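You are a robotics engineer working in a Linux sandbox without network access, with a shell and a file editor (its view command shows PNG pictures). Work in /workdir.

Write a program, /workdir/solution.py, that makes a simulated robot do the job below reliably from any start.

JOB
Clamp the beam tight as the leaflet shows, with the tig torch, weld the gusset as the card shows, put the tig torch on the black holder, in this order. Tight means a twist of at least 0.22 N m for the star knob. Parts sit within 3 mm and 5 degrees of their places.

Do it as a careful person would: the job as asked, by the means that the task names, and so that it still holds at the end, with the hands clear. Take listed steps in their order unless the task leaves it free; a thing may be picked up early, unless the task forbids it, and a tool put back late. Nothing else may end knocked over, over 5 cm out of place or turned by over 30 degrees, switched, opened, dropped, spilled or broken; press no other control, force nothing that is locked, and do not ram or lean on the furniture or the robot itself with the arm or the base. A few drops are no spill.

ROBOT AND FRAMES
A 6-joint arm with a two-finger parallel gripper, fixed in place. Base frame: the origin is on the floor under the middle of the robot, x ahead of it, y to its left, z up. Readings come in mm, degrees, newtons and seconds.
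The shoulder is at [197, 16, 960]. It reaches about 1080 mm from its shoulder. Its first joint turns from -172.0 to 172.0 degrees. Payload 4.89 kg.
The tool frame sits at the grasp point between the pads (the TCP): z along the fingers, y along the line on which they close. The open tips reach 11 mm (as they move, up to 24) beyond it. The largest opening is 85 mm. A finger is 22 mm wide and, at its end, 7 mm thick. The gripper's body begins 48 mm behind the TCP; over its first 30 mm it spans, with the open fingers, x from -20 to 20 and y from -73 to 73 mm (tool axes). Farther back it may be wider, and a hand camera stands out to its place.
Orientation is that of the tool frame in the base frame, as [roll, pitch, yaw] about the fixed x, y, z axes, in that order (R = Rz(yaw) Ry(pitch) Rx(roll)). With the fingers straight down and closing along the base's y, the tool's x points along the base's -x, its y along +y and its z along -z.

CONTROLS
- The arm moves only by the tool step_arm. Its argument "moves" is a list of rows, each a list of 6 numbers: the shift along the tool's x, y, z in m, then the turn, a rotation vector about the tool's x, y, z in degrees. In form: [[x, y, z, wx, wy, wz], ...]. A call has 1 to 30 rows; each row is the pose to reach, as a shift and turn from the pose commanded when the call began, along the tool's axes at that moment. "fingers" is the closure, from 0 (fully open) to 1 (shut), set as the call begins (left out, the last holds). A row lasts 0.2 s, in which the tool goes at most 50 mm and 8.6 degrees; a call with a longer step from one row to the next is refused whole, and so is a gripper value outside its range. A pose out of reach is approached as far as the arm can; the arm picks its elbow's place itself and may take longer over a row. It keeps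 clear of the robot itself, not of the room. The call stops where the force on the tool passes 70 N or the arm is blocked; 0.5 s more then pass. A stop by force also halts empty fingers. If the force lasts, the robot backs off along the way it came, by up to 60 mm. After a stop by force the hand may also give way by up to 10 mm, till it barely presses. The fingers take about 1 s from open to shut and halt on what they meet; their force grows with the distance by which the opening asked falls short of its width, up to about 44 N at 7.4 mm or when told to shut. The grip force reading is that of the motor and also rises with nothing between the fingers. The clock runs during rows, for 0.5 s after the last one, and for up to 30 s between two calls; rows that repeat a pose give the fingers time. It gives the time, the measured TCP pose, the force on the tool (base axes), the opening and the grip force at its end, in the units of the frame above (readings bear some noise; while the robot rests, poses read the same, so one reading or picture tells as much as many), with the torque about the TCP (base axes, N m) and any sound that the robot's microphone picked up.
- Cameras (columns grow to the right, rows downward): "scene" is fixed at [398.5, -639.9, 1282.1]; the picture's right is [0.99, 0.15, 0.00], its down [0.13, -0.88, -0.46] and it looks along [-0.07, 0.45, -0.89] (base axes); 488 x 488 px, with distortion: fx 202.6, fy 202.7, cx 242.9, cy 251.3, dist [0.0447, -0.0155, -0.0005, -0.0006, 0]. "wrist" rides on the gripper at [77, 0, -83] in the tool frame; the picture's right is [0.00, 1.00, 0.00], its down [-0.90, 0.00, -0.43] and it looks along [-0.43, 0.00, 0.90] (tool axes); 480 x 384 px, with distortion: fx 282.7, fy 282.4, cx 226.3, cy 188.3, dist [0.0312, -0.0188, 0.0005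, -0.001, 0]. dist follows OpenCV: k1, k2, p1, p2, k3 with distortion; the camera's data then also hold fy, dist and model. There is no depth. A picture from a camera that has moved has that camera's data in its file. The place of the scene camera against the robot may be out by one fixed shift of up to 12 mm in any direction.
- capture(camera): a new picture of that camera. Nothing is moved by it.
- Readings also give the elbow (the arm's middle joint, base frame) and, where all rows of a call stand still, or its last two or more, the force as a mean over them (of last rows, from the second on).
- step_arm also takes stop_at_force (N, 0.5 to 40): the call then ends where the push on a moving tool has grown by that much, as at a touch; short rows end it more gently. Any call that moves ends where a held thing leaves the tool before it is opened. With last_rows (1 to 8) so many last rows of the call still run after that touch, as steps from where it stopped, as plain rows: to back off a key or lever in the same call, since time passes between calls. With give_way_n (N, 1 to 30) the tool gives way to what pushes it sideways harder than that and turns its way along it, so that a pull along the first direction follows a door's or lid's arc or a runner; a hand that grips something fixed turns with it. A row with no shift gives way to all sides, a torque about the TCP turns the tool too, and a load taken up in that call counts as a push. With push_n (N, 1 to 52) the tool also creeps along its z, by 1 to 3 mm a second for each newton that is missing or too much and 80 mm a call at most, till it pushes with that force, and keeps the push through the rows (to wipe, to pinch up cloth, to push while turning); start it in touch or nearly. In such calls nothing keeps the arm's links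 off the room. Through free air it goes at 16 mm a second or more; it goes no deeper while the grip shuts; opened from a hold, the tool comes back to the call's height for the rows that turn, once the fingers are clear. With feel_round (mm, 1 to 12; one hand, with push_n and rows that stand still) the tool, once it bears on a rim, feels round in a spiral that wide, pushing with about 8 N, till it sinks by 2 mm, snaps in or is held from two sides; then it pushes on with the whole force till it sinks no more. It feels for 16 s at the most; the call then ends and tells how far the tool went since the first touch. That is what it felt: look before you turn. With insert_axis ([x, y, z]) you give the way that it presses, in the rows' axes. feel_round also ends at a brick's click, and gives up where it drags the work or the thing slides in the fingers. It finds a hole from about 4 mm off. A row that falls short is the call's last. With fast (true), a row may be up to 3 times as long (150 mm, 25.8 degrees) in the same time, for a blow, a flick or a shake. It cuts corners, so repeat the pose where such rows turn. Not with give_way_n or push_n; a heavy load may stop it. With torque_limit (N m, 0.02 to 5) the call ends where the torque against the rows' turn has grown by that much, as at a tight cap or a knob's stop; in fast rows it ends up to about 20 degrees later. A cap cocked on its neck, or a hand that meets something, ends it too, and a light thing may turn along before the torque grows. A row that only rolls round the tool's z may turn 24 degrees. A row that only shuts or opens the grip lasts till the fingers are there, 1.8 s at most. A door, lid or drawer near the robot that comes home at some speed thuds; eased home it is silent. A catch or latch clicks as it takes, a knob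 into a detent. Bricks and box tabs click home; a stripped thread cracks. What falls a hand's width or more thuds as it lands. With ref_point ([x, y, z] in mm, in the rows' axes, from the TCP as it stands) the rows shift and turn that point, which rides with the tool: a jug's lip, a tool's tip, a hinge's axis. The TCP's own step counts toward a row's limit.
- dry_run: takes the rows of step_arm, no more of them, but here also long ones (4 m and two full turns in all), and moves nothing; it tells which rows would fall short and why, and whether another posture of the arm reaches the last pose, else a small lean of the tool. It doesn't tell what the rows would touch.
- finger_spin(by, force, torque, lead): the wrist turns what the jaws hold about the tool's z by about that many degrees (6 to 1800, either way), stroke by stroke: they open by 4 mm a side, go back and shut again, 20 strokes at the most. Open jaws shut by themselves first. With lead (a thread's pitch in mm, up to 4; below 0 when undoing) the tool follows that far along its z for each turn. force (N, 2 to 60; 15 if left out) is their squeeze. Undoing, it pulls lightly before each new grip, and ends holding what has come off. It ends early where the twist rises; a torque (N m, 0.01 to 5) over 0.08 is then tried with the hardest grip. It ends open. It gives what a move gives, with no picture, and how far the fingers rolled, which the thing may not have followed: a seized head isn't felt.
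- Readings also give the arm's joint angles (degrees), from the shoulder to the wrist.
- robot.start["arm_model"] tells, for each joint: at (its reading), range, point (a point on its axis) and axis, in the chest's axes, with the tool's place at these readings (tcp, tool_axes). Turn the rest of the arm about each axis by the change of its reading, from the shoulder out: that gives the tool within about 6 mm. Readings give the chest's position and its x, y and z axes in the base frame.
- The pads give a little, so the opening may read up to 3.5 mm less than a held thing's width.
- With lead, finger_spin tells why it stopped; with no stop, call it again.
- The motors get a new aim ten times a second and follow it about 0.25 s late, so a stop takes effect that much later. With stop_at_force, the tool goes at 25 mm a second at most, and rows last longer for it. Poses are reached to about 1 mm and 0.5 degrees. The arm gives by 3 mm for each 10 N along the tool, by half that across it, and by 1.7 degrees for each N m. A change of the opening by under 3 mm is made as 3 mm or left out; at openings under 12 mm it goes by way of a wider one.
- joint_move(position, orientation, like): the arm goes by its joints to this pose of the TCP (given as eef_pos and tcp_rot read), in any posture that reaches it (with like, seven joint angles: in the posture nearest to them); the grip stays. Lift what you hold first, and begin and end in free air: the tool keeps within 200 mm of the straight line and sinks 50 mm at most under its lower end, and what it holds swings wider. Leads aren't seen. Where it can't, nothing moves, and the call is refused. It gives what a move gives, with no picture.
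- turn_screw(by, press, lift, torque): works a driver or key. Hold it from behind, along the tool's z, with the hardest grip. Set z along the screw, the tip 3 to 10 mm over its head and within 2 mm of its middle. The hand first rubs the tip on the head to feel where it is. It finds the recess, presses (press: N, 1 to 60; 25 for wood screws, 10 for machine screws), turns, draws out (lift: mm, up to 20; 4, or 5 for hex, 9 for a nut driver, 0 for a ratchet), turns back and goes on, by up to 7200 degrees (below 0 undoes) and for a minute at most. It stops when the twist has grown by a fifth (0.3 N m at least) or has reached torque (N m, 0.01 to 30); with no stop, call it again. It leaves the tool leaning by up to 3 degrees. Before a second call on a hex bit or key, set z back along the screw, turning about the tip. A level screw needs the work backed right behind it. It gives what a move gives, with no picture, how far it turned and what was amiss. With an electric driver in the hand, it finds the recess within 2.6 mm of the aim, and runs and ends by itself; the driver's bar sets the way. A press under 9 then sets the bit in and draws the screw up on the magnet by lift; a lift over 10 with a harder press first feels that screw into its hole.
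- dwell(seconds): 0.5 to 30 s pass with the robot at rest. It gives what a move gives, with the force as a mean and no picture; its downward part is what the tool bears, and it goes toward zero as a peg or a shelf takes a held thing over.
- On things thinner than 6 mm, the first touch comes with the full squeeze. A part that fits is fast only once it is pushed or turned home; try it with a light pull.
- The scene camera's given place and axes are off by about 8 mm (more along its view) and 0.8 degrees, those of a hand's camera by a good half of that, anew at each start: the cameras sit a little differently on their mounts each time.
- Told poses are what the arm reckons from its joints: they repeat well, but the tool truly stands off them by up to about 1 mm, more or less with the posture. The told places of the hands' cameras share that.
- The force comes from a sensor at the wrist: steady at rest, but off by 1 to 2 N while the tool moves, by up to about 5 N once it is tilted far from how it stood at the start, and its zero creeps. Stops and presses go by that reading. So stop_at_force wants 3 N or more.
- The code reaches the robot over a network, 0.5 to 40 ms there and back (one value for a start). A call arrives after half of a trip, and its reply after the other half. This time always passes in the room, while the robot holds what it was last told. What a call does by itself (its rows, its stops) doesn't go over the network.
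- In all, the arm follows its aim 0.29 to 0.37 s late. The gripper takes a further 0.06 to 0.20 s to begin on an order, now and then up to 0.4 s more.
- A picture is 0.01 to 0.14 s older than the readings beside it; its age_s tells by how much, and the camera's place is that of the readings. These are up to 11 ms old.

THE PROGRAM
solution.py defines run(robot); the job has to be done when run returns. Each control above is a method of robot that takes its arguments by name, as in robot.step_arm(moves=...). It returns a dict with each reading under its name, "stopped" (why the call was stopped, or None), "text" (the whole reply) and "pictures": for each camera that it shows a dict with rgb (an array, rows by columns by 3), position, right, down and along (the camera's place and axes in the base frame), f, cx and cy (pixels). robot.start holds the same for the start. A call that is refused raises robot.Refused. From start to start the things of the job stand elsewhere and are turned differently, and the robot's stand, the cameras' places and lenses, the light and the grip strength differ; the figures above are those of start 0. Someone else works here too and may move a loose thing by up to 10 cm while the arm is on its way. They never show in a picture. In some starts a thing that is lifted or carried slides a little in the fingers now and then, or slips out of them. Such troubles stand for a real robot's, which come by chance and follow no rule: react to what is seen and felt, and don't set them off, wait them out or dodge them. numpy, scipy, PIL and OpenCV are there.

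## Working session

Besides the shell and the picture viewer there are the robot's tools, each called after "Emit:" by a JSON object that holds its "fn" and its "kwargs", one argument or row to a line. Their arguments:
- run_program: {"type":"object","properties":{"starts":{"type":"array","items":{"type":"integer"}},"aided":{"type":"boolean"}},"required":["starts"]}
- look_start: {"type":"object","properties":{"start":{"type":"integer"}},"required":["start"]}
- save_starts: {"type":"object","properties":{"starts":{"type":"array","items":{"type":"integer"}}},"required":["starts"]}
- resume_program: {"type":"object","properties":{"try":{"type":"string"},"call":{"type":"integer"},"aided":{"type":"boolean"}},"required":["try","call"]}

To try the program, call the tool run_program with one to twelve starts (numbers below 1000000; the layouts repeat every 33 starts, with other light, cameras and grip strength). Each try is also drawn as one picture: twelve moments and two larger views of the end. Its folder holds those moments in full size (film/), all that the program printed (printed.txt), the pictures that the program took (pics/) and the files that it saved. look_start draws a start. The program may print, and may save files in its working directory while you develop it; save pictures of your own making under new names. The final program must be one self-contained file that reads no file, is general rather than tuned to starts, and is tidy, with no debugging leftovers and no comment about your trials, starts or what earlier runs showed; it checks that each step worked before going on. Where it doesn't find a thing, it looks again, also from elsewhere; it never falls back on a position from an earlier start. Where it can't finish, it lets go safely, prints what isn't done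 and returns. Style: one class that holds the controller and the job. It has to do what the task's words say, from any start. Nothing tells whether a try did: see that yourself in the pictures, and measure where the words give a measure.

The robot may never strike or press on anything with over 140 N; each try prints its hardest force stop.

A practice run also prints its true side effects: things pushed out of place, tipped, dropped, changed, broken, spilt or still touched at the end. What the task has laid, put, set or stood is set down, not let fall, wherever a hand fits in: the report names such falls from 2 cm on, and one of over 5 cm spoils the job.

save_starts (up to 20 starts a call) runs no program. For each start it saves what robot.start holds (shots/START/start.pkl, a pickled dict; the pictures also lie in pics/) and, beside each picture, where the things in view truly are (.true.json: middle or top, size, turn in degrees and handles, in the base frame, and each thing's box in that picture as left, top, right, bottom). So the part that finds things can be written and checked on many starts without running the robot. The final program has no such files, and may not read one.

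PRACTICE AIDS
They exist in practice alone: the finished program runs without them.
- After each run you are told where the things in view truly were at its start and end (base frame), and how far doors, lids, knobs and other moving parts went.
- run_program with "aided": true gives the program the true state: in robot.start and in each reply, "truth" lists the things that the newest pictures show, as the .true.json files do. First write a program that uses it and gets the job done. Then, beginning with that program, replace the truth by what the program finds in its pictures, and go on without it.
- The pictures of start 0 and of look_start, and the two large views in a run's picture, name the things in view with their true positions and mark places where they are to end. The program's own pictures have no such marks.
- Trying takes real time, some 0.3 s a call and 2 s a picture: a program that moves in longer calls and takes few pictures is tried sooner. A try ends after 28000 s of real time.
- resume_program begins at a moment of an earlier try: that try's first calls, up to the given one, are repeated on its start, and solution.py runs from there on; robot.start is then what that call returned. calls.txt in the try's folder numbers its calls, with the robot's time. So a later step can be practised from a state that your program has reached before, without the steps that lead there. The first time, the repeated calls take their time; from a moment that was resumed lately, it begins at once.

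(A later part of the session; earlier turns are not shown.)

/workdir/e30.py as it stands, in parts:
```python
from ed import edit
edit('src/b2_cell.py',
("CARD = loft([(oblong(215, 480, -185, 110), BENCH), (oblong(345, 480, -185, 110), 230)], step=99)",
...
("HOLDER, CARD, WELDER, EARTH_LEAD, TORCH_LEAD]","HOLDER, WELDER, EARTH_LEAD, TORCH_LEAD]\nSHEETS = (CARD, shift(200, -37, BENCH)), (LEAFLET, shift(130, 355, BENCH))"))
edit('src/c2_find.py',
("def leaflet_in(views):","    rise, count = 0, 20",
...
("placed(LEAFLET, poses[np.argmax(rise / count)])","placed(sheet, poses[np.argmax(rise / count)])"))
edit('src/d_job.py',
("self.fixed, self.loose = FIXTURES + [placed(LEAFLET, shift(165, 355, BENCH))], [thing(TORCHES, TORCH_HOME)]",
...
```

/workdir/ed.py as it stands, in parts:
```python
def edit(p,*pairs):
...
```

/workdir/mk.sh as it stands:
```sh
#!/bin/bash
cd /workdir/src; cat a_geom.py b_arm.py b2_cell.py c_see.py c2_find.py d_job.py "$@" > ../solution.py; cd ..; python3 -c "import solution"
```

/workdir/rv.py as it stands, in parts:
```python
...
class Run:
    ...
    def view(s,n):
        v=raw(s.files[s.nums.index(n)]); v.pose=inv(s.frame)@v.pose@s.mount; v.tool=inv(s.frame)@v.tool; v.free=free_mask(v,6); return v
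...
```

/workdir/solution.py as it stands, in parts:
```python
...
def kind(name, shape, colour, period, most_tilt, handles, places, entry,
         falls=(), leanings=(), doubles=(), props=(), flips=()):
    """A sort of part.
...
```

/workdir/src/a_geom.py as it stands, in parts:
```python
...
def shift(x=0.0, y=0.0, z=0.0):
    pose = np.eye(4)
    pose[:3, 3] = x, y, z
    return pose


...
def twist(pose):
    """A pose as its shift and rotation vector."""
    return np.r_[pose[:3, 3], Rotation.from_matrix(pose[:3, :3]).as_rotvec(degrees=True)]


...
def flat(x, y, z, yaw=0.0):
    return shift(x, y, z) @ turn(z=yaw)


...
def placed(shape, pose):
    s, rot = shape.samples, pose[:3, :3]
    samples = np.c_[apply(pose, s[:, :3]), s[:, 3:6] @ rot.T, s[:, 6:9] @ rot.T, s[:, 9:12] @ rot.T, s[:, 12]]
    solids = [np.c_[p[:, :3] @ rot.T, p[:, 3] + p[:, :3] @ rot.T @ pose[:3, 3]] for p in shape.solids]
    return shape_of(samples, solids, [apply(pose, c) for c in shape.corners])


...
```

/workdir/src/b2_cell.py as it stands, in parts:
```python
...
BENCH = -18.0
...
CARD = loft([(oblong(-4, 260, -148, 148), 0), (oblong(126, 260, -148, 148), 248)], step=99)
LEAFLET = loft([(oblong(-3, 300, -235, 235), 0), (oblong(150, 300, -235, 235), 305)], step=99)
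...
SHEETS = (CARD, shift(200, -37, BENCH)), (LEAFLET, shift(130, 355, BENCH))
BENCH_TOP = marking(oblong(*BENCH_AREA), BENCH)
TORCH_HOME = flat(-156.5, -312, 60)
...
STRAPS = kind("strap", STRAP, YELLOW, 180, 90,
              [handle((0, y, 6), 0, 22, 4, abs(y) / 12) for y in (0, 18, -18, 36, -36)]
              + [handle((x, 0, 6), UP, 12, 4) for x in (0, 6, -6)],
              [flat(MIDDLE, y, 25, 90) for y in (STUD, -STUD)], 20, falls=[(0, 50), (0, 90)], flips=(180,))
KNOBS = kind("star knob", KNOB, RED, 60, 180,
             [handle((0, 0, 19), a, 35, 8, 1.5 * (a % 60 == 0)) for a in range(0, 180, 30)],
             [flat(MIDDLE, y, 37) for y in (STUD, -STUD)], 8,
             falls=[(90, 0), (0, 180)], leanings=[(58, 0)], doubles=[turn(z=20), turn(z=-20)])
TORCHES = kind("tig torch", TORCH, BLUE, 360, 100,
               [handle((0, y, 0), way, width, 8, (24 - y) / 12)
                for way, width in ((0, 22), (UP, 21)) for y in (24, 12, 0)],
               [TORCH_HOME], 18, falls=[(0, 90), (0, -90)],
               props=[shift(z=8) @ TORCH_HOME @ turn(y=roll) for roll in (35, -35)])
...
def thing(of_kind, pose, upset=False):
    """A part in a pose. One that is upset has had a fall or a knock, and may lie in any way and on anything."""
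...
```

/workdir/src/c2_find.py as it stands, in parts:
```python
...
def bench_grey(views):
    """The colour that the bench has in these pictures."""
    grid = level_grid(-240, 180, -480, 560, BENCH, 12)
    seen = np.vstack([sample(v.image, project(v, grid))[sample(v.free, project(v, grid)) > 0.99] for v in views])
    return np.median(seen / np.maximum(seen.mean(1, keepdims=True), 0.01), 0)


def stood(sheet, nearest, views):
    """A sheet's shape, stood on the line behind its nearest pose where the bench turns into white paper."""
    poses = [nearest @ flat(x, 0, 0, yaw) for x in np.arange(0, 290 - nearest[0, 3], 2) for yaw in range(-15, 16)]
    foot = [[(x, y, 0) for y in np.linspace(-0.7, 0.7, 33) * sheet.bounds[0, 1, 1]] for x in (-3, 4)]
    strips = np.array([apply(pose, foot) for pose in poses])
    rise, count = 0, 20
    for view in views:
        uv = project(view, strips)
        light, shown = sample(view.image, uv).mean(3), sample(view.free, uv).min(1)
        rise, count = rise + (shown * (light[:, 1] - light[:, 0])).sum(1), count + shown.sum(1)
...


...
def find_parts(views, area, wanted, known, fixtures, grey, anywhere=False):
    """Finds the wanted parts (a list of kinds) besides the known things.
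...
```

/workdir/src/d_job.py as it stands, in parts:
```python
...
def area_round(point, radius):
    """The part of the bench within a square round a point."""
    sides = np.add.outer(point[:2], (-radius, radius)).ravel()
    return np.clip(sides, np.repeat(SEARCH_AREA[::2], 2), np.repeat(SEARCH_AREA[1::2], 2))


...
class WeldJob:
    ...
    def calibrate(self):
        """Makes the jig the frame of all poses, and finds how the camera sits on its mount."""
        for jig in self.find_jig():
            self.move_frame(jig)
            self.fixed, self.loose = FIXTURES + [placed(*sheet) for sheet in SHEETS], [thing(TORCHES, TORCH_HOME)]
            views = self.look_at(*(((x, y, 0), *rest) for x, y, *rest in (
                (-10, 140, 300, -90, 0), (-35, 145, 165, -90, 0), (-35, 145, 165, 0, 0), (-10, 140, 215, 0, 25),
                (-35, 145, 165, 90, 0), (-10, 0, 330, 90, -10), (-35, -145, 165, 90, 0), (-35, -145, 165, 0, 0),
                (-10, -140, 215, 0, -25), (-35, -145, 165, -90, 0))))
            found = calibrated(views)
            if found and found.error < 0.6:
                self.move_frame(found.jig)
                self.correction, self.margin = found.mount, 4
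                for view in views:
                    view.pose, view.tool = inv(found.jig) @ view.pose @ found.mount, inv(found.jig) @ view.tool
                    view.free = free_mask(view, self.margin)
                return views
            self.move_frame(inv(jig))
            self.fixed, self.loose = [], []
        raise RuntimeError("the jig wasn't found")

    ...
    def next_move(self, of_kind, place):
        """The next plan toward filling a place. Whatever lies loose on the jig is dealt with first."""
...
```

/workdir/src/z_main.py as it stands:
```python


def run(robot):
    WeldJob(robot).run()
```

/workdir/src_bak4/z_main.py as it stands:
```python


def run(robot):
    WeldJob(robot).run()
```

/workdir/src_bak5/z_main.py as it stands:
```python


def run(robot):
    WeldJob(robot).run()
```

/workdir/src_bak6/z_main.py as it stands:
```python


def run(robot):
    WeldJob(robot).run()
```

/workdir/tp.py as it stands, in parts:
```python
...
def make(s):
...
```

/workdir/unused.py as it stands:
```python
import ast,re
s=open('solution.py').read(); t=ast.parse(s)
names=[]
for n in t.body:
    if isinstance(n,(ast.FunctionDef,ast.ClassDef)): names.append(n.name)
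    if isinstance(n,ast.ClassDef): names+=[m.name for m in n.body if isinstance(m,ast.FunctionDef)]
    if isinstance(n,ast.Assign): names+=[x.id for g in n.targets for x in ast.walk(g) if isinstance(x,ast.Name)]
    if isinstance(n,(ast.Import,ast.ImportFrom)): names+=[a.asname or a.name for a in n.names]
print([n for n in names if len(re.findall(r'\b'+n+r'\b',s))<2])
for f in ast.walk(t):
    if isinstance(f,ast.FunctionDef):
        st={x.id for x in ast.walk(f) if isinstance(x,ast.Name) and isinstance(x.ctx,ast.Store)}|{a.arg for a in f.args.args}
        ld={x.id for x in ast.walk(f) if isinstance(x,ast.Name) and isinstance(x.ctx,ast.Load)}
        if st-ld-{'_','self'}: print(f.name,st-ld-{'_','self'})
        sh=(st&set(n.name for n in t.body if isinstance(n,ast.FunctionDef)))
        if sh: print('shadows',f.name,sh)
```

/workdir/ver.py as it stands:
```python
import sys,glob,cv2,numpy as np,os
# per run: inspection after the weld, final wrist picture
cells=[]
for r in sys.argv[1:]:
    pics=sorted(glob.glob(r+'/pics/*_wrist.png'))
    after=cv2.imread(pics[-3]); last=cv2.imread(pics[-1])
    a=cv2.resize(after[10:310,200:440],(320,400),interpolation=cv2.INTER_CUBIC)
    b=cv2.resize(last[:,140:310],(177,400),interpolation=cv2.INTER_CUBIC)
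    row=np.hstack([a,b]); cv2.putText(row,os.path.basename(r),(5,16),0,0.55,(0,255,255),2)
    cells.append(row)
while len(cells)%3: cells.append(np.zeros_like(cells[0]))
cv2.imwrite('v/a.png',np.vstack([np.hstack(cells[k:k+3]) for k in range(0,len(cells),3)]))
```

```bash
cd /workdir; cat > e31.py <<'EOF'
from ed import edit
edit('src/b2_cell.py',
("SHEETS = (CARD, shift(200, -37, BENCH)), (LEAFLET, shift(130, 355, BENCH))",
 "SHEETS = (CARD, shift(220, -37, BENCH), 10), (LEAFLET, shift(165, 355, BENCH), 35)"))
edit('src/c2_find.py',
("def stood(sheet, nearest, views):","    foot = ",
'''def stood(sheet, usual, play, views):
    """A sheet's shape, stood where the bench turns into white paper: at most play in front of its usual pose."""
    poses = [usual @ flat(x, 0, 0, yaw) for x in np.arange(-play, 290 - usual[0, 3], 2) for yaw in range(-15, 16)]
'''))
edit('src/d_job.py',
("self.fixed, self.loose = FIXTURES + [placed(*sheet) for sheet in SHEETS], [thing(TORCHES, TORCH_HOME)]",
 "self.fixed = FIXTURES + [placed(sheet, usual) for sheet, usual, _ in SHEETS]\n            self.loose = [thing(TORCHES, TORCH_HOME)]"))
EOF
python3 e31.py; ./mk.sh z_main.py; export OMP_NUM_THREADS=1
cat > t56.py <<'EOF'
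from rv import *
from tp import make
R=Run('runs/035_start209')
S=[R.view(n) for n in R.nums if 431<=n<=472]; grey=bench_grey(S); fixed=FIXTURES+[stood(*sh,S) for sh in SHEETS]
F=find_parts(S,area_round((150,-120),125),[STRAPS],[],fixed,grey); print([twist(t.pose) for t in F])
j=make(11); j.fixed=fixed; j.loose=[t for t in j.loose if t.kind in(KNOBS,TORCHES)]+F
p=j.next_move(STRAPS,STRAPS.places[0]); print(p.cost,p.grip is None,p.parking if p.grip else '')
EOF
(python3 t56.py; python3 tp.py 11 18 30 22 0 4 23 2 8 > /tmp/a.txt 2>&1) & python3 tp.py 1 3 5 6 7 9 10 12 13 14 15 16 17 19 20 21 24 25 26 27 28 29 31 32 > /tmp/b.txt 2>&1; wait; cat /tmp/a.txt /tmp/b.txt
```

```text
[array([195.07, -96.29, -18.  ,   0.  ,   0.  , 125.82])]
11 12s  PARK pin[102. 126.] c0.2 l0/0 sk0 gap7.0 3s | pin[150. 140.] c6.7 l60/30 sk0 gap7.0 2s | flat bar[-39. 218.] c7.6 l2/0 sk0 gap4.5 1s | PUSH strap[ 174. -163.] by [ 0. 40.] l10 c3.7 1s | PARK star knob[ 133. -331.] c0.5 l15/15 sk0 gap7.0 0s
18 15s  flat bar[-92. -33.] c7.5 l0/0 sk0 gap7.0 2s | strap[ -76. -277.] c2.2 l30/30 sk0 gap7.0 1s | PUSH strap[ 195. -345.] by [-52. -30.] l20 c5.3 9s
30 9s  PARK pin[102. 438.] c0.3 l0/0 sk0 gap7.0 1s | pin[-90. 530.] c7.1 l40/50 sk0 gap7.0 1s | PUSH strap[  78. -366.] by [-87.  50.] l30 c5.2 2s | PARK star knob[  89. -265.] c1.5 l15/15 sk0 gap7.0 0s
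22 23s  PUSH strap[-102. -266.] by [ 40. -69.] l0 c4.6 19s | PARK strap[  98. -316.] c3.0 l20/20 sk15 gap10.3 0s
0 8s  flat bar[-101.  -80.] c5.4 l10/10 sk0 gap7.0 2s | PUSH strap[-230. -320.] by [  0. 120.] l0 c3.8 3s
4 12s  PARK pin[114. 193.] c0.0 l0/0 sk0 gap7.0 1s | pin[-120.  350.] c6.6 l50/40 sk0 gap7.0 1s | strap[  45. -404.] c2.1 l30/30 sk0 gap7.0 1s | PUSH strap[-101. -213.] by [-20.  35.] l0 c3.2 4s | PARK star knob[ 133. -314.] c3.3 l35/35 sk0 gap7.0 1s
23 9s  PUSH strap[ -71. -217.] by [  0. -20.] l0 c3.1 4s
2 10s  pin[-98.  76.] c9.1 l30/52 sk0 gap7.0 1s | square tube[-174.  108.] c1.9 l10/10 sk0 gap4.5 0s | PUSH strap[ -79. -310.] by [ 17. -10.] l0 c2.9 3s | PARK star knob[  44. -343.] c3.2 l35/35 sk0 gap7.0 1s
8 9s  PUSH strap[ -84. -255.] by [ 17. -10.] l0 c3.0 5s
1 5s  pin[-163.   30.] c3.5 l30/31 sk0 gap7.0 2s | strap[ -61. -273.] c2.2 l20/20 sk0 gap2.5 0s
3 3s  star knob[-210. -286.] c1.9 l0/0 sk0 gap7.0 0s
5 5s  PARK star knob[157. -37.] c3.1 l20/20 sk0 gap7.0 0s
6 3s  PARK star knob[ 141. -331.] c1.2 l23/23 sk0 gap7.0 0s
7 4s  flat bar[-34. 225.] c1.7 l0/0 sk0 gap3.0 0s
9 4s  
10 4s  pin[-10. 233.] c9.4 l30/60 sk0 gap2.5 1s
12 4s  strap[ -82. -274.] c4.0 l20/20 sk0 gap2.5 1s
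13 4s  pin[ 35. 438.] c7.6 l30/60 sk0 gap7.0 1s | strap[  87. -239.] c2.2 l30/30 sk0 gap7.0 0s | PARK star knob[148. -52.] c0.1 l5/5 sk0 gap7.0 0s | PARK star knob[  -9. -437.] c0.2 l8/8 sk0 gap7.0 0s
14 4s  PARK star knob[  76. -270.] c0.0 l2/2 sk0 gap7.0 0s
15 4s  PARK star knob[  75. -355.] c0.1 l5/5 sk0 gap7.0 0s
16 5s  pin[ 73. 225.] c7.0 l30/54 sk0 gap7.0 2s
17 4s  PARK star knob[  63. -295.] c1.2 l23/23 sk0 gap7.0 0s
19 3s  
20 7s  PARK pin[-98.  24.] c0.3 l10/4 sk0 gap7.0 2s | pin[-180.  470.] c7.1 l40/50 sk0 gap7.0 1s
21 4s  PARK rib[137. 343.] c2.4 l25/25 sk0 gap7.0 1s | PARK star knob[ 151. -104.] c0.6 l15/15 sk0 gap7.0 0s
24 14s  PARK pin[108.  72.] c0.4 l0/0 sk0 gap7.0 3s | pin[150.  80.] c7.6 l30/60 sk0 gap7.0 1s | PARK rib[ 82. 232.] c3.7 l23/23 sk0 gap7.0 4s | strap[ -73. -335.] c2.0 l20/20 sk0 gap4.5 0s
25 3s  
26 4s  PARK star knob[  88. -238.] c0.1 l3/2 sk0 gap7.0 0s
27 9s  PUSH strap[-226. -296.] by [ 23. 118.] l0 c4.0 4s | PARK star knob[  69. -390.] c0.7 l12/13 sk0 gap7.0 0s
28 5s  
29 3s  
31 10s  PARK pin[-172.  139.] c0.1 l0/0 sk0 gap7.0 2s | pin[-120.  500.] c7.1 l40/50 sk0 gap7.0 1s | flat bar[-102. -128.] c2.4 l20/20 sk0 gap3.0 1s | PARK strap[ 106. -261.] c7.2 l38/37 sk30 gap15.1 2s | PARK star knob[ -21. -271.] c0.1 l5/5 sk0 gap7.0 0s
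32 18s  PUSH strap[-100. -384.] by [ 35. -20.] l0 c3.2 15sTraceback (most recent call last):
  File "/workdir/t56.py", line 6, in <module>
    j=make(11); j.fixed=fixed; j.loose=[t for t in j.loose if t.kind in(KNOBS,TORCHES)]+F
                                                              ^^^^^^^^^^^^^^^^^^^^^^^^
ValueError: The truth value of an array with more than one element is ambiguous. Use a.any() or a.all()
```

```bash
cd /workdir; export OMP_NUM_THREADS=1
cat > t56.py <<'EOF'
from tp import *
for card in (flat(252,-37,BENCH,6),):
    j=make(11); j.fixed[-2]=placed(CARD,card); j.loose=[t for t in j.loose if t.kind.name in('star knob','tig torch')]+[thing(STRAPS,flat(195,-96.3,-18,125.8))]
    p=j.next_move(STRAPS,STRAPS.places[0]); print(p.cost,p.grip is None,p.parking if p.grip else '')
EOF
python3 t56.py; python3 unused.py; awk 'length>120' solution.py; diff final_v1.py solution.py
```

```text
0.3659523006597345 False False
['__init__']
371c371
< CARD = loft([(oblong(215, 480, -185, 110), BENCH), (oblong(345, 480, -185, 110), 230)], step=99)
---
> CARD = loft([(oblong(-4, 260, -148, 148), 0), (oblong(126, 260, -148, 148), 248)], step=99)
381c381,382
< FIXTURES = [JIG, PIN_RACK, BAR_RACK, HOLDER, CARD, WELDER, EARTH_LEAD, TORCH_LEAD]
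---
> FIXTURES = [JIG, PIN_RACK, BAR_RACK, HOLDER, WELDER, EARTH_LEAD, TORCH_LEAD]
> SHEETS = (CARD, shift(220, -37, BENCH), 10), (LEAFLET, shift(165, 355, BENCH), 35)
779,782c780,784
< def leaflet_in(views):
<     """The leaflet's shape, stood on the line behind the pin rack where the bench turns into white paper."""
<     poses = [flat(x, 355, BENCH, yaw) for x in range(130, 290, 2) for yaw in range(-15, 16)]
<     strips = np.array([apply(pose, [[(x, y, 0) for y in range(-160, 161, 10)] for x in (-3, 4)]) for pose in poses])
---
> def stood(sheet, usual, play, views):
>     """A sheet's shape, stood where the bench turns into white paper: at most play in front of its usual pose."""
>     poses = [usual @ flat(x, 0, 0, yaw) for x in np.arange(-play, 290 - usual[0, 3], 2) for yaw in range(-15, 16)]
>     foot = [[(x, y, 0) for y in np.linspace(-0.7, 0.7, 33) * sheet.bounds[0, 1, 1]] for x in (-3, 4)]
>     strips = np.array([apply(pose, foot) for pose in poses])
788c790
<     return placed(LEAFLET, poses[np.argmax(rise / count)])
---
>     return placed(sheet, poses[np.argmax(rise / count)])
1297c1299,1300
<             self.fixed, self.loose = FIXTURES + [placed(LEAFLET, shift(165, 355, BENCH))], [thing(TORCHES, TORCH_HOME)]
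---
>             self.fixed = FIXTURES + [placed(sheet, usual) for sheet, usual, _ in SHEETS]
>             self.loose = [thing(TORCHES, TORCH_HOME)]
1332c1335
<             self.grey, self.fixed = bench_grey(views), FIXTURES + [leaflet_in(views)]
---
>             self.grey, self.fixed = bench_grey(views), FIXTURES + [stood(*sheet, views) for sheet in SHEETS]
1506,1516c1509,1521
<         """The poses in which the shut fingertips can press on a part, each with how tight it is, best first."""
<         height = np.vstack(part.body.corners)[:, 2].max()
<         for along in (0, 22, -22) if part.kind.reach > 40 else (0,):
<             top = flat(*middle_of(part)[:2], height, yaw) @ shift(y=along)
<             tools = [top @ hand(0, 0, 0, heading, lean) @ shift(11 * np.sign(lean), 0, -tip_depth(0))
<                      for lean in (0, 10, -10, 20, -20, 30, -30, 40, -40) for heading in range(0, 360, 30)]
<             rooms = [min(self.room(tool, 0, shapes), self.headroom(tool, 0, shapes)) for tool in tools]
<             options = [((tilt(t) / 30) ** 2 + 0.6 * max(8 - room, 0), t) for t, room in zip(tools, rooms) if room > 3]
<             if options:
<                 return sorted(options, key=lambda option: option[0])
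<         return []
---
>         """The poses in which the shut fingertips can press on a part, each with how tight it is, best first.
> 
>         Leaning fingertips would wedge in a strap's hole, so they press beside its middle.
>         """
>         top, options = flat(*middle_of(part)[:2], np.vstack(part.body.corners)[:, 2].max(), yaw), []
>         spots = (0, 13, -13, 23, -23) if part.kind in (STRAPS, TUBES, BARS) else (0,)
>         for along, lean, heading in product(spots, range(-40, 41, 10), range(0, 360, 30)):
>             tool = top @ hand(0, along, 0, heading, lean) @ shift(11 * np.sign(lean), 0, -tip_depth(0))
>             room = 0 if part.kind is STRAPS and lean and not along else self.room(tool, 0, shapes)
>             room = min(room, self.headroom(tool, 0, shapes)) if room > 3 else 0
>             if room > 3:
>                 options.append(((lean / 30) ** 2 + (along / 30) ** 2 + 0.6 * max(8 - room, 0), tool))
>         return sorted(options, key=lambda option: option[0])[:120]
```

```bash
cd /workdir; ./mk.sh z_main.py; cp solution.py final_v2.py; rm -rf src_bak7; cp -r src src_bak7
```

```text
(no output)
```

Emit:
{"fn": "run_program", "kwargs": {
  "starts": [242,212,213,214,215,216,217,218,219,220,221,222]
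}}

```text
start 242: the program ran to its end; ended at 1133 s after 433 calls; force stops 0; side effects: none; picture: runs/037_start242/film.png
truly, at the start (base frame, mm): locating pin middle [647.0, 140.0, 762.0], turned 170.0 degrees; locating pin middle [827.0, 293.0, 762.0], turned 71.0 degrees; locating pin middle [853.0, 83.0, 762.0], turned -62.0 degrees; locating pin middle [626.0, -32.0, 762.0], turned 17.0 degrees; locating pin middle [724.0, 154.0, 762.0], turned 84.0 degrees; locating pin middle [853.0, -74.0, 748.0], turned 89.0 degrees; short square tube middle [548.0, -202.0, 752.0], turned -90.0 degrees; flat bar middle [713.0, 18.0, 752.0], turned 177.0 degrees; channel rib middle [928.0, 73.0, 752.0], turned 84.0 degrees; channel rib middle [660.0, 84.0, 752.0], turned 72.0 degrees; gusset middle [603.0, 254.0, 753.0], turned -24.0 degrees; clamp strap middle [925.0, -363.0, 746.0], turned -175.0 degrees; clamp strap middle [698.0, -441.0, 746.0], turned -89.0 degrees; star knob middle [818.0, -458.0, 752.0], turned 177.0 degrees; star knob middle [885.0, -531.0, 752.0], turned -31.0 degrees; tig torch middle [595.0, -497.0, 805.0], turned -90.0 degrees
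truly, at the end (base frame, mm): locating pin middle [723.0, -369.0, 767.0], turned -40.0 degrees; short square tube middle [723.0, -200.0, 770.0], turned -90.0 degrees; tig torch middle [595.0, -497.0, 805.0], turned -90.0 degrees; black holder top [595.0, -495.0, 760.0], turned 90.0 degrees; tig torch lead middle [866.0, -709.0, 754.0]
The beam is clamped, the gusset is welded and the tig torch is on its holder.

start 212: the program ran to its end; ended at 1003 s after 385 calls; force stops 0; side effects: none; picture: runs/037_start212/film.png
truly, at the start (base frame, mm): locating pin middle [756.0, -91.0, 762.0], turned -158.0 degrees; locating pin middle [880.0, 8.0, 762.0], turned 96.0 degrees; locating pin middle [501.0, -99.0, 762.0], turned 55.0 degrees; locating pin middle [864.0, -77.0, 762.0], turned -121.0 degrees; locating pin middle [642.0, 80.0, 762.0], turned 127.0 degrees; locating pin middle [554.0, -19.0, 762.0], turned -82.0 degrees; short square tube middle [518.0, -303.0, 752.0], turned -86.0 degrees; flat bar middle [575.0, -280.0, 756.0], turned -90.0 degrees; channel rib middle [871.0, -160.0, 752.0], turned -157.0 degrees; channel rib middle [586.0, 147.0, 752.0], turned 87.0 degrees; gusset middle [525.0, 62.0, 753.0], turned 73.0 degrees; clamp strap middle [657.0, -623.0, 746.0], turned -92.0 degrees; clamp strap middle [851.0, -339.0, 746.0], turned 46.0 degrees; star knob middle [778.0, -571.0, 752.0], turned 19.0 degrees; star knob middle [846.0, -420.0, 752.0], turned -58.0 degrees; tig torch middle [545.0, -597.0, 805.0], turned -90.0 degrees
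truly, at the end (base frame, mm): locating pin middle [673.0, -469.0, 767.0], turned -28.0 degrees; locating pin middle [651.0, -170.0, 767.0], turned 60.0 degrees; locating pin middle [673.0, -131.0, 767.0], turned 173.0 degrees; short square tube middle [673.0, -300.0, 770.0], turned -90.0 degrees; flat bar middle [740.0, -300.0, 770.0], turned -90.0 degrees; channel rib middle [711.0, -445.0, 770.0], turned -90.0 degrees; channel rib middle [711.0, -155.0, 770.0], turned 90.0 degrees; gusset middle [711.0, -300.0, 792.0], turned 90.0 degrees; clamp strap middle [710.0, -195.0, 789.0], turned -90.0 degrees; clamp strap middle [711.0, -405.0, 789.0], turned -90.0 degrees; star knob middle [710.0, -195.0, 807.0], turned 84.0 degrees; star knob middle [710.0, -405.0, 808.0], turned -49.0 degrees; tig torch middle [546.0, -597.0, 805.0], turned -90.0 degrees; black holder top [545.0, -595.0, 760.0], turned 90.0 degrees; tig torch lead middle [815.0, -810.0, 754.0]
The beam is clamped, the gusset is welded and the tig torch is on its holder.

start 213: the program ran to its end; ended at 1150 s after 460 calls; force stops 0; side effects: none; picture: runs/037_start213/film.png
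truly, at the start (base frame, mm): locating pin middle [601.0, -410.0, 762.0], turned 85.0 degrees; locating pin middle [735.0, -545.0, 762.0], turned 146.0 degrees; locating pin middle [850.0, -391.0, 762.0], turned -179.0 degrees; locating pin middle [639.0, -260.0, 762.0], turned -13.0 degrees; locating pin middle [572.0, -260.0, 762.0], turned 51.0 degrees; locating pin middle [574.0, -364.0, 762.0], turned 178.0 degrees; short square tube middle [393.0, -390.0, 752.0], turned -139.0 degrees; flat bar middle [385.0, -499.0, 756.0], turned -135.0 degrees; channel rib middle [836.0, -323.0, 752.0], turned 59.0 degrees; channel rib middle [772.0, -468.0, 752.0], turned 111.0 degrees; gusset middle [647.0, -344.0, 753.0], turned 138.0 degrees; clamp strap middle [609.0, -655.0, 746.0], turned -14.0 degrees; clamp strap middle [238.0, -763.0, 746.0], turned -139.0 degrees; star knob middle [262.0, -907.0, 752.0], turned -13.0 degrees; star knob middle [321.0, -859.0, 752.0], turned -177.0 degrees; tig torch middle [140.0, -702.0, 805.0], turned -135.0 degrees
truly, at the end (base frame, mm): locating pin middle [517.0, -475.0, 767.0], turned 83.0 degrees; locating pin middle [560.0, -462.0, 767.0], turned -118.0 degrees; locating pin middle [333.0, -658.0, 767.0], turned -50.0 degrees; locating pin middle [320.0, -701.0, 767.0], turned 96.0 degrees; short square tube middle [440.0, -582.0, 770.0], turned -135.0 degrees; flat bar middle [487.0, -629.0, 770.0], turned -135.0 degrees; channel rib middle [570.0, -506.0, 770.0], turned 45.0 degrees; gusset middle [467.0, -608.0, 792.0], turned 45.0 degrees; clamp strap middle [541.0, -534.0, 789.0], turned -135.0 degrees; clamp strap middle [393.0, -683.0, 789.0], turned -135.0 degrees; star knob middle [541.0, -534.0, 807.0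], turned -14.0 degrees; star knob middle [392.0, -682.0, 807.0], turned 161.0 degrees; tig torch middle [139.0, -701.0, 805.0], turned -135.0 degrees; black holder top [141.0, -700.0, 760.0], turned 45.0 degrees; tig torch lead middle [179.0, -1043.0, 754.0]
The pin slipped out of the fingers.
The beam is clamped, the gusset is welded and the tig torch is on its holder.

start 214: the program ran to its end; ended at 1066 s after 436 calls; force stops 0; side effects: none; picture: runs/037_start214/film.png
truly, at the start (base frame, mm): locating pin middle [255.0, 533.0, 762.0], turned -96.0 degrees; locating pin middle [474.0, 719.0, 762.0], turned 63.0 degrees; locating pin middle [419.0, 406.0, 762.0], turned 76.0 degrees; locating pin middle [530.0, 495.0, 748.0], turned 47.0 degrees; locating pin middle [270.0, 385.0, 762.0], turned 27.0 degrees; locating pin middle [332.0, 635.0, 762.0], turned -92.0 degrees; short square tube middle [486.0, 170.0, 752.0], turned -49.0 degrees; flat bar middle [534.0, 209.0, 756.0], turned -45.0 degrees; channel rib middle [611.0, 480.0, 752.0], turned 24.0 degrees; channel rib middle [345.0, 508.0, 752.0], turned 3.0 degrees; gusset middle [355.0, 381.0, 753.0], turned -36.0 degrees; clamp strap middle [779.0, 372.0, 746.0], turned -150.0 degrees; clamp strap middle [913.0, 127.0, 746.0], turned 113.0 degrees; star knob middle [910.0, 212.0, 752.0], turned -138.0 degrees; star knob middle [851.0, 14.0, 752.0], turned -100.0 degrees; tig torch middle [737.0, -37.0, 805.0], turned -45.0 degrees
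truly, at the end (base frame, mm): locating pin middle [694.0, 156.0, 767.0], turned 159.0 degrees; locating pin middle [582.0, 412.0, 767.0], turned -27.0 degrees; locating pin middle [510.0, 339.0, 767.0], turned -168.0 degrees; locating pin middle [736.0, 144.0, 767.0], turned -47.0 degrees; locating pin middle [498.0, 383.0, 767.0], turned 163.0 degrees; short square tube middle [617.0, 263.0, 770.0], turned -45.0 degrees; flat bar middle [664.0, 310.0, 770.0], turned -45.0 degrees; channel rib middle [540.0, 391.0, 770.0], turned 135.0 degrees; gusset middle [643.0, 289.0, 792.0], turned -45.0 degrees; clamp strap middle [569.0, 363.0, 789.0], turned -45.0 degrees; clamp strap middle [719.0, 216.0, 789.0], turned 135.0 degrees; star knob middle [718.0, 216.0, 808.0], turned 139.0 degrees; star knob middle [569.0, 364.0, 808.0], turned 21.0 degrees; tig torch middle [737.0, -38.0, 805.0], turned -45.0 degrees; tig torch lead middle [1079.0, 4.0, 754.0]
The beam is clamped, the gusset is welded and the tig torch is on its holder.

start 215: the program ran to its end; ended at 1079 s after 411 calls; force stops 0; side effects: none; picture: runs/037_start215/film.png
truly, at the start (base frame, mm): locating pin middle [462.0, -178.0, 762.0], turned 59.0 degrees; locating pin middle [500.0, -227.0, 762.0], turned 149.0 degrees; locating pin middle [782.0, -181.0, 762.0], turned 141.0 degrees; locating pin middle [434.0, -223.0, 762.0], turned 132.0 degrees; locating pin middle [481.0, -142.0, 762.0], turned 14.0 degrees; locating pin middle [533.0, -382.0, 764.0], turned 95.0 degrees; short square tube middle [472.0, -452.0, 752.0], turned -86.0 degrees; flat bar middle [429.0, -476.0, 752.0], turned -90.0 degrees; channel rib middle [536.0, -83.0, 752.0], turned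 -39.0 degrees; channel rib middle [683.0, 75.0, 752.0], turned 64.0 degrees; gusset middle [525.0, 46.0, 753.0], turned -7.0 degrees; clamp strap middle [799.0, -460.0, 746.0], turned -155.0 degrees; clamp strap middle [615.0, -725.0, 746.0], turned 134.0 degrees; star knob middle [714.0, -745.0, 752.0], turned 99.0 degrees; star knob middle [406.0, -815.0, 752.0], turned -70.0 degrees; tig torch middle [495.0, -747.0, 805.0], turned -90.0 degrees
truly, at the end (base frame, mm): locating pin middle [601.0, -320.0, 767.0], turned -46.0 degrees; locating pin middle [623.0, -619.0, 767.0], turned 128.0 degrees; locating pin middle [623.0, -281.0, 767.0], turned -91.0 degrees; short square tube middle [622.0, -451.0, 770.0], turned -90.0 degrees; flat bar middle [689.0, -451.0, 770.0], turned -90.0 degrees; channel rib middle [660.0, -595.0, 770.0], turned -90.0 degrees; channel rib middle [660.0, -305.0, 770.0], turned -90.0 degrees; gusset middle [660.0, -450.0, 792.0], turned -90.0 degrees; clamp strap middle [660.0, -556.0, 789.0], turned 90.0 degrees; clamp strap middle [661.0, -346.0, 789.0], turned -90.0 degrees; star knob middle [660.0, -345.0, 808.0], turned -143.0 degrees; star knob middle [660.0, -555.0, 807.0], turned -38.0 degrees; tig torch middle [495.0, -748.0, 805.0], turned -90.0 degrees; tig torch lead middle [765.0, -960.0, 754.0]
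The beam is clamped, the gusset is welded and the tig torch is on its holder.

start 216: the program ran to its end; ended at 1053 s after 392 calls; force stops 0; side effects: none; picture: runs/037_start216/film.png
truly, at the start (base frame, mm): locating pin middle [362.0, 716.0, 762.0], turned -143.0 degrees; locating pin middle [96.0, 675.0, 762.0], turned -69.0 degrees; locating pin middle [117.0, 425.0, 762.0], turned -77.0 degrees; locating pin middle [215.0, 579.0, 762.0], turned 31.0 degrees; locating pin middle [292.0, 702.0, 762.0], turned 84.0 degrees; locating pin middle [166.0, 533.0, 762.0], turned 41.0 degrees; short square tube middle [393.0, 207.0, 752.0], turned -44.0 degrees; flat bar middle [454.0, 266.0, 752.0], turned -45.0 degrees; channel rib middle [411.0, 645.0, 752.0], turned -91.0 degrees; channel rib middle [165.0, 675.0, 752.0], turned -166.0 degrees; gusset middle [230.0, 482.0, 753.0], turned 19.0 degrees; clamp strap middle [637.0, 105.0, 746.0], turned -156.0 degrees; clamp strap middle [877.0, 248.0, 746.0], turned 30.0 degrees; star knob middle [690.0, 188.0, 752.0], turned -107.0 degrees; star knob middle [745.0, 124.0, 752.0], turned 28.0 degrees; tig torch middle [596.0, 34.0, 805.0], turned -45.0 degrees
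truly, at the end (base frame, mm): locating pin middle [368.0, 411.0, 767.0], turned -167.0 degrees; locating pin middle [595.0, 214.0, 767.0], turned -152.0 degrees; locating pin middle [440.0, 483.0, 767.0], turned -66.0 degrees; locating pin middle [356.0, 454.0, 767.0], turned 77.0 degrees; locating pin middle [552.0, 227.0, 767.0], turned -64.0 degrees; short square tube middle [476.0, 334.0, 770.0], turned -45.0 degrees; flat bar middle [523.0, 381.0, 770.0], turned -45.0 degrees; channel rib middle [605.0, 259.0, 770.0], turned 135.0 degrees; channel rib middle [400.0, 464.0, 770.0], turned -45.0 degrees; gusset middle [502.0, 362.0, 792.0], turned -45.0 degrees; clamp strap middle [576.0, 287.0, 789.0], turned 135.0 degrees; clamp strap middle [428.0, 436.0, 789.0], turned 135.0 degrees; star knob middle [576.0, 286.0, 807.0], turned -112.0 degrees; star knob middle [428.0, 435.0, 808.0], turned 132.0 degrees; tig torch middle [595.0, 35.0, 805.0], turned -45.0 degrees; tig torch lead middle [938.0, 75.0, 754.0]
The beam is clamped, the gusset is welded and the tig torch is on its holder.

start 217: the program ran to its end; ended at 1073 s after 417 calls; force stops 0; side effects: none; picture: runs/037_start217/film.png
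truly, at the start (base frame, mm): locating pin middle [792.0, -187.0, 762.0], turned -160.0 degrees; locating pin middle [527.0, -34.0, 762.0], turned -170.0 degrees; locating pin middle [462.0, 177.0, 762.0], turned 156.0 degrees; locating pin middle [712.0, 244.0, 762.0], turned -138.0 degrees; locating pin middle [790.0, -9.0, 762.0], turned -145.0 degrees; locating pin middle [797.0, 41.0, 762.0], turned 102.0 degrees; short square tube middle [458.0, -229.0, 752.0], turned -97.0 degrees; flat bar middle [525.0, -230.0, 756.0], turned -90.0 degrees; channel rib middle [624.0, 220.0, 752.0], turned 59.0 degrees; channel rib middle [608.0, 16.0, 752.0], turned 167.0 degrees; gusset middle [480.0, 71.0, 753.0], turned -175.0 degrees; clamp strap middle [592.0, -512.0, 746.0], turned -108.0 degrees; clamp strap middle [699.0, -500.0, 746.0], turned 42.0 degrees; star knob middle [636.0, -619.0, 752.0], turned 41.0 degrees; star knob middle [791.0, -340.0, 752.0], turned -11.0 degrees; tig torch middle [495.0, -547.0, 805.0], turned -90.0 degrees
truly, at the end (base frame, mm): locating pin middle [622.0, -419.0, 767.0], turned -133.0 degrees; locating pin middle [601.0, -120.0, 767.0], turned 116.0 degrees; short square tube middle [622.0, -250.0, 770.0], turned -90.0 degrees; clamp strap middle [660.0, -146.0, 789.0], turned -90.0 degrees; tig torch middle [495.0, -547.0, 805.0], turned -90.0 degrees; tig torch lead middle [766.0, -759.0, 754.0]
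The pin slipped out of the fingers.
The pin slipped out of the fingers.
The beam is clamped, the gusset is welded and the tig torch is on its holder.

start 218: the program ran to its end; ended at 1207 s after 493 calls; force stops 0; side effects: none; picture: runs/037_start218/film.png
truly, at the start (base frame, mm): locating pin middle [609.0, 16.0, 762.0], turned 65.0 degrees; locating pin middle [482.0, 125.0, 762.0], turned -37.0 degrees; locating pin middle [616.0, 66.0, 762.0], turned 110.0 degrees; locating pin middle [574.0, 246.0, 762.0], turned 127.0 degrees; locating pin middle [848.0, -202.0, 762.0], turned 33.0 degrees; locating pin middle [602.0, -176.0, 749.0], turned -94.0 degrees; short square tube middle [507.0, -178.0, 752.0], turned -94.0 degrees; flat bar middle [575.0, -180.0, 756.0], turned -90.0 degrees; channel rib middle [762.0, 256.0, 752.0], turned -151.0 degrees; channel rib middle [643.0, 157.0, 752.0], turned 50.0 degrees; gusset middle [555.0, 126.0, 753.0], turned -85.0 degrees; clamp strap middle [526.0, -376.0, 746.0], turned -95.0 degrees; clamp strap middle [750.0, -584.0, 746.0], turned 32.0 degrees; star knob middle [677.0, -473.0, 752.0], turned 83.0 degrees; star knob middle [636.0, -559.0, 752.0], turned -77.0 degrees; tig torch middle [545.0, -497.0, 805.0], turned -90.0 degrees
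truly, at the end (base frame, mm): locating pin middle [672.0, -369.0, 767.0], turned -10.0 degrees; locating pin middle [651.0, -330.0, 767.0], turned -141.0 degrees; locating pin middle [673.0, -31.0, 767.0], turned 22.0 degrees; locating pin middle [752.0, -330.0, 767.0], turned -27.0 degrees; locating pin middle [651.0, -70.0, 767.0], turned -6.0 degrees; short square tube middle [672.0, -200.0, 770.0], turned -90.0 degrees; flat bar middle [739.0, -201.0, 770.0], turned -90.0 degrees; channel rib middle [710.0, -55.0, 770.0], turned 90.0 degrees; channel rib middle [709.0, -345.0, 770.0], turned -90.0 degrees; gusset middle [709.0, -200.0, 792.0], turned -90.0 degrees; clamp strap middle [710.0, -306.0, 789.0], turned 90.0 degrees; clamp strap middle [710.0, -95.0, 789.0], turned -90.0 degrees; star knob middle [710.0, -305.0, 807.0], turned 145.0 degrees; star knob middle [710.0, -95.0, 807.0], turned -35.0 degrees; tig torch middle [544.0, -497.0, 805.0], turned -90.0 degrees; black holder top [545.0, -495.0, 760.0], turned 90.0 degrees
The beam is clamped, the gusset is welded and the tig torch is on its holder.

start 219: the program ran to its end; ended at 1046 s after 409 calls; force stops 0; side effects: none; picture: runs/037_start219/film.png
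truly, at the start (base frame, mm): locating pin middle [193.0, 749.0, 762.0], turned -32.0 degrees; locating pin middle [707.0, 661.0, 762.0], turned -179.0 degrees; locating pin middle [317.0, 593.0, 762.0], turned 72.0 degrees; locating pin middle [389.0, 729.0, 762.0], turned 53.0 degrees; locating pin middle [661.0, 743.0, 762.0], turned -85.0 degrees; locating pin middle [340.0, 640.0, 762.0], turned 73.0 degrees; short square tube middle [488.0, 433.0, 752.0], turned -40.0 degrees; flat bar middle [534.0, 491.0, 756.0], turned -45.0 degrees; channel rib middle [492.0, 906.0, 752.0], turned -139.0 degrees; channel rib middle [209.0, 816.0, 752.0], turned -27.0 degrees; gusset middle [295.0, 753.0, 753.0], turned -10.0 degrees; clamp strap middle [816.0, 406.0, 746.0], turned -69.0 degrees; clamp strap middle [872.0, 298.0, 746.0], turned -47.0 degrees; star knob middle [697.0, 363.0, 752.0], turned -9.0 degrees; star knob middle [818.0, 599.0, 752.0], turned 5.0 degrees; tig torch middle [737.0, 246.0, 805.0], turned -45.0 degrees
truly, at the end (base frame, mm): locating pin middle [510.0, 622.0, 767.0], turned -129.0 degrees; locating pin middle [765.0, 510.0, 767.0], turned 99.0 degrees; locating pin middle [693.0, 439.0, 767.0], turned -41.0 degrees; locating pin middle [497.0, 665.0, 767.0], turned 53.0 degrees; locating pin middle [581.0, 695.0, 767.0], turned -70.0 degrees; locating pin middle [736.0, 426.0, 767.0], turned -10.0 degrees; short square tube middle [617.0, 546.0, 770.0], turned -45.0 degrees; flat bar middle [664.0, 593.0, 770.0], turned -45.0 degrees; channel rib middle [540.0, 675.0, 770.0], turned -45.0 degrees; channel rib middle [747.0, 471.0, 770.0], turned -45.0 degrees; gusset middle [643.0, 572.0, 792.0], turned -45.0 degrees; clamp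 strap middle [718.0, 499.0, 789.0], turned -45.0 degrees; clamp strap middle [569.0, 647.0, 789.0], turned 135.0 degrees; star knob middle [718.0, 499.0, 807.0], turned 8.0 degrees; star knob middle [569.0, 647.0, 807.0], turned -54.0 degrees; tig torch middle [737.0, 245.0, 805.0], turned -45.0 degrees
The beam is clamped, the gusset is welded and the tig torch is on its holder.

start 220: the program ran to its end; ended at 1135 s after 434 calls; force stops 0; side effects: none; picture: runs/037_start220/film.png
truly, at the start (base frame, mm): locating pin middle [904.0, 200.0, 762.0], turned -160.0 degrees; locating pin middle [928.0, 115.0, 762.0], turned -72.0 degrees; locating pin middle [942.0, 354.0, 762.0], turned -8.0 degrees; locating pin middle [641.0, 329.0, 762.0], turned -172.0 degrees; locating pin middle [714.0, 322.0, 762.0], turned 170.0 degrees; locating pin middle [731.0, 370.0, 762.0], turned 160.0 degrees; short square tube middle [618.0, -71.0, 752.0], turned -92.0 degrees; flat bar middle [675.0, -80.0, 756.0], turned -90.0 degrees; channel rib middle [950.0, 31.0, 752.0], turned -40.0 degrees; channel rib middle [739.0, 233.0, 752.0], turned -176.0 degrees; gusset middle [657.0, 178.0, 753.0], turned 23.0 degrees; clamp strap middle [900.0, -416.0, 746.0], turned -26.0 degrees; clamp strap middle [699.0, -366.0, 746.0], turned -3.0 degrees; star knob middle [756.0, -360.0, 752.0], turned 27.0 degrees; star knob middle [829.0, -448.0, 752.0], turned -71.0 degrees; tig torch middle [645.0, -397.0, 805.0], turned -90.0 degrees
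truly, at the end (base frame, mm): locating pin middle [751.0, 30.0, 767.0], turned -16.0 degrees; locating pin middle [751.0, -230.0, 767.0], turned 83.0 degrees; locating pin middle [772.0, -269.0, 767.0], turned 110.0 degrees; short square tube middle [771.0, -100.0, 770.0], turned -90.0 degrees; flat bar middle [839.0, -100.0, 770.0], turned -90.0 degrees; channel rib middle [808.0, -245.0, 770.0], turned 90.0 degrees; channel rib middle [809.0, 45.0, 770.0], turned 90.0 degrees; gusset middle [809.0, -99.0, 792.0], turned 90.0 degrees; clamp strap middle [809.0, -204.0, 789.0], turned 90.0 degrees; clamp strap middle [810.0, 6.0, 789.0], turned 90.0 degrees; star knob middle [810.0, -205.0, 807.0], turned 23.0 degrees; star knob middle [810.0, 5.0, 807.0], turned -39.0 degrees; tig torch middle [644.0, -398.0, 805.0], turned -90.0 degrees; black holder top [645.0, -395.0, 760.0], turned 90.0 degrees; tig torch lead middle [915.0, -610.0, 754.0]
The beam is clamped, the gusset is welded and the tig torch is on its holder.

start 221: the program ran to its end; ended at 1070 s after 383 calls; force stops 0; side effects: none; picture: runs/037_start221/film.png
truly, at the start (base frame, mm): locating pin middle [766.0, 617.0, 762.0], turned -37.0 degrees; locating pin middle [433.0, 565.0, 762.0], turned 6.0 degrees; locating pin middle [304.0, 527.0, 762.0], turned -101.0 degrees; locating pin middle [421.0, 511.0, 762.0], turned 147.0 degrees; locating pin middle [215.0, 624.0, 762.0], turned 16.0 degrees; short square tube middle [477.0, 373.0, 752.0], turned -40.0 degrees; flat bar middle [569.0, 385.0, 756.0], turned -45.0 degrees; channel rib middle [334.0, 776.0, 752.0], turned -168.0 degrees; channel rib middle [298.0, 703.0, 752.0], turned -73.0 degrees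; gusset middle [360.0, 599.0, 753.0], turned -54.0 degrees; clamp strap middle [777.0, 257.0, 746.0], turned 115.0 degrees; clamp strap middle [961.0, 313.0, 746.0], turned 94.0 degrees; star knob middle [641.0, 207.0, 752.0], turned 156.0 degrees; star knob middle [892.0, 167.0, 752.0], turned -40.0 degrees; tig torch middle [772.0, 140.0, 805.0], turned -45.0 degrees; black holder top [771.0, 141.0, 760.0], turned 135.0 degrees
truly, at the end (base frame, mm): locating pin middle [729.0, 333.0, 767.0], turned -169.0 degrees; locating pin middle [772.0, 321.0, 767.0], turned 72.0 degrees; short square tube middle [652.0, 440.0, 770.0], turned -45.0 degrees; flat bar middle [700.0, 487.0, 770.0], turned -45.0 degrees; channel rib middle [576.0, 568.0, 770.0], turned -45.0 degrees; channel rib middle [781.0, 363.0, 770.0], turned 135.0 degrees; gusset middle [679.0, 466.0, 792.0], turned -46.0 degrees; clamp strap middle [605.0, 540.0, 789.0], turned 135.0 degrees; clamp strap middle [754.0, 392.0, 789.0], turned 135.0 degrees; star knob middle [753.0, 392.0, 807.0], turned -164.0 degrees; star knob middle [605.0, 541.0, 807.0], turned -7.0 degrees; tig torch middle [772.0, 140.0, 805.0], turned -45.0 degrees; black holder top [771.0, 141.0, 760.0], turned 135.0 degrees; tig torch lead middle [1114.0, 181.0, 754.0]
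The beam is clamped, the gusset is welded and the tig torch is on its holder.

start 222: the program ran to its end; ended at 1128 s after 445 calls; force stops 0; side effects: none; picture: runs/037_start222/film.png
truly, at the start (base frame, mm): locating pin middle [706.0, -444.0, 762.0], turned -97.0 degrees; locating pin middle [553.0, -521.0, 748.0], turned -132.0 degrees; locating pin middle [603.0, -438.0, 762.0], turned 10.0 degrees; locating pin middle [666.0, -480.0, 762.0], turned -38.0 degrees; locating pin middle [580.0, -514.0, 762.0], turned -147.0 degrees; locating pin middle [687.0, -184.0, 762.0], turned -21.0 degrees; short square tube middle [314.0, -323.0, 752.0], turned -133.0 degrees; flat bar middle [350.0, -392.0, 756.0], turned -135.0 degrees; channel rib middle [835.0, -296.0, 752.0], turned -105.0 degrees; channel rib middle [647.0, -390.0, 752.0], turned 32.0 degrees; gusset middle [575.0, -137.0, 753.0], turned 117.0 degrees; clamp strap middle [137.0, -681.0, 746.0], turned -67.0 degrees; clamp strap middle [223.0, -820.0, 746.0], turned 9.0 degrees; star knob middle [493.0, -670.0, 752.0], turned 161.0 degrees; star knob middle [350.0, -756.0, 752.0], turned 154.0 degrees; tig torch middle [104.0, -596.0, 805.0], turned -135.0 degrees
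truly, at the end (base frame, mm): locating pin middle [285.0, -595.0, 767.0], turned -91.0 degrees; locating pin middle [370.0, -623.0, 767.0], turned -139.0 degrees; short square tube middle [404.0, -475.0, 770.0], turned -135.0 degrees; flat bar middle [452.0, -522.0, 770.0], turned -135.0 degrees; channel rib middle [329.0, -604.0, 770.0], turned -135.0 degrees; clamp strap middle [358.0, -576.0, 789.0], turned 45.0 degrees; star knob middle [357.0, -576.0, 807.0], turned 96.0 degrees; tig torch middle [104.0, -595.0, 805.0], turned -135.0 degrees; tig torch lead middle [145.0, -937.0, 754.0]
The beam is clamped, the gusset is welded and the tig torch is on its holder.
```

```bash
cd /workdir; python3 ver.py runs/037_start*
```

```text
(no output)
```

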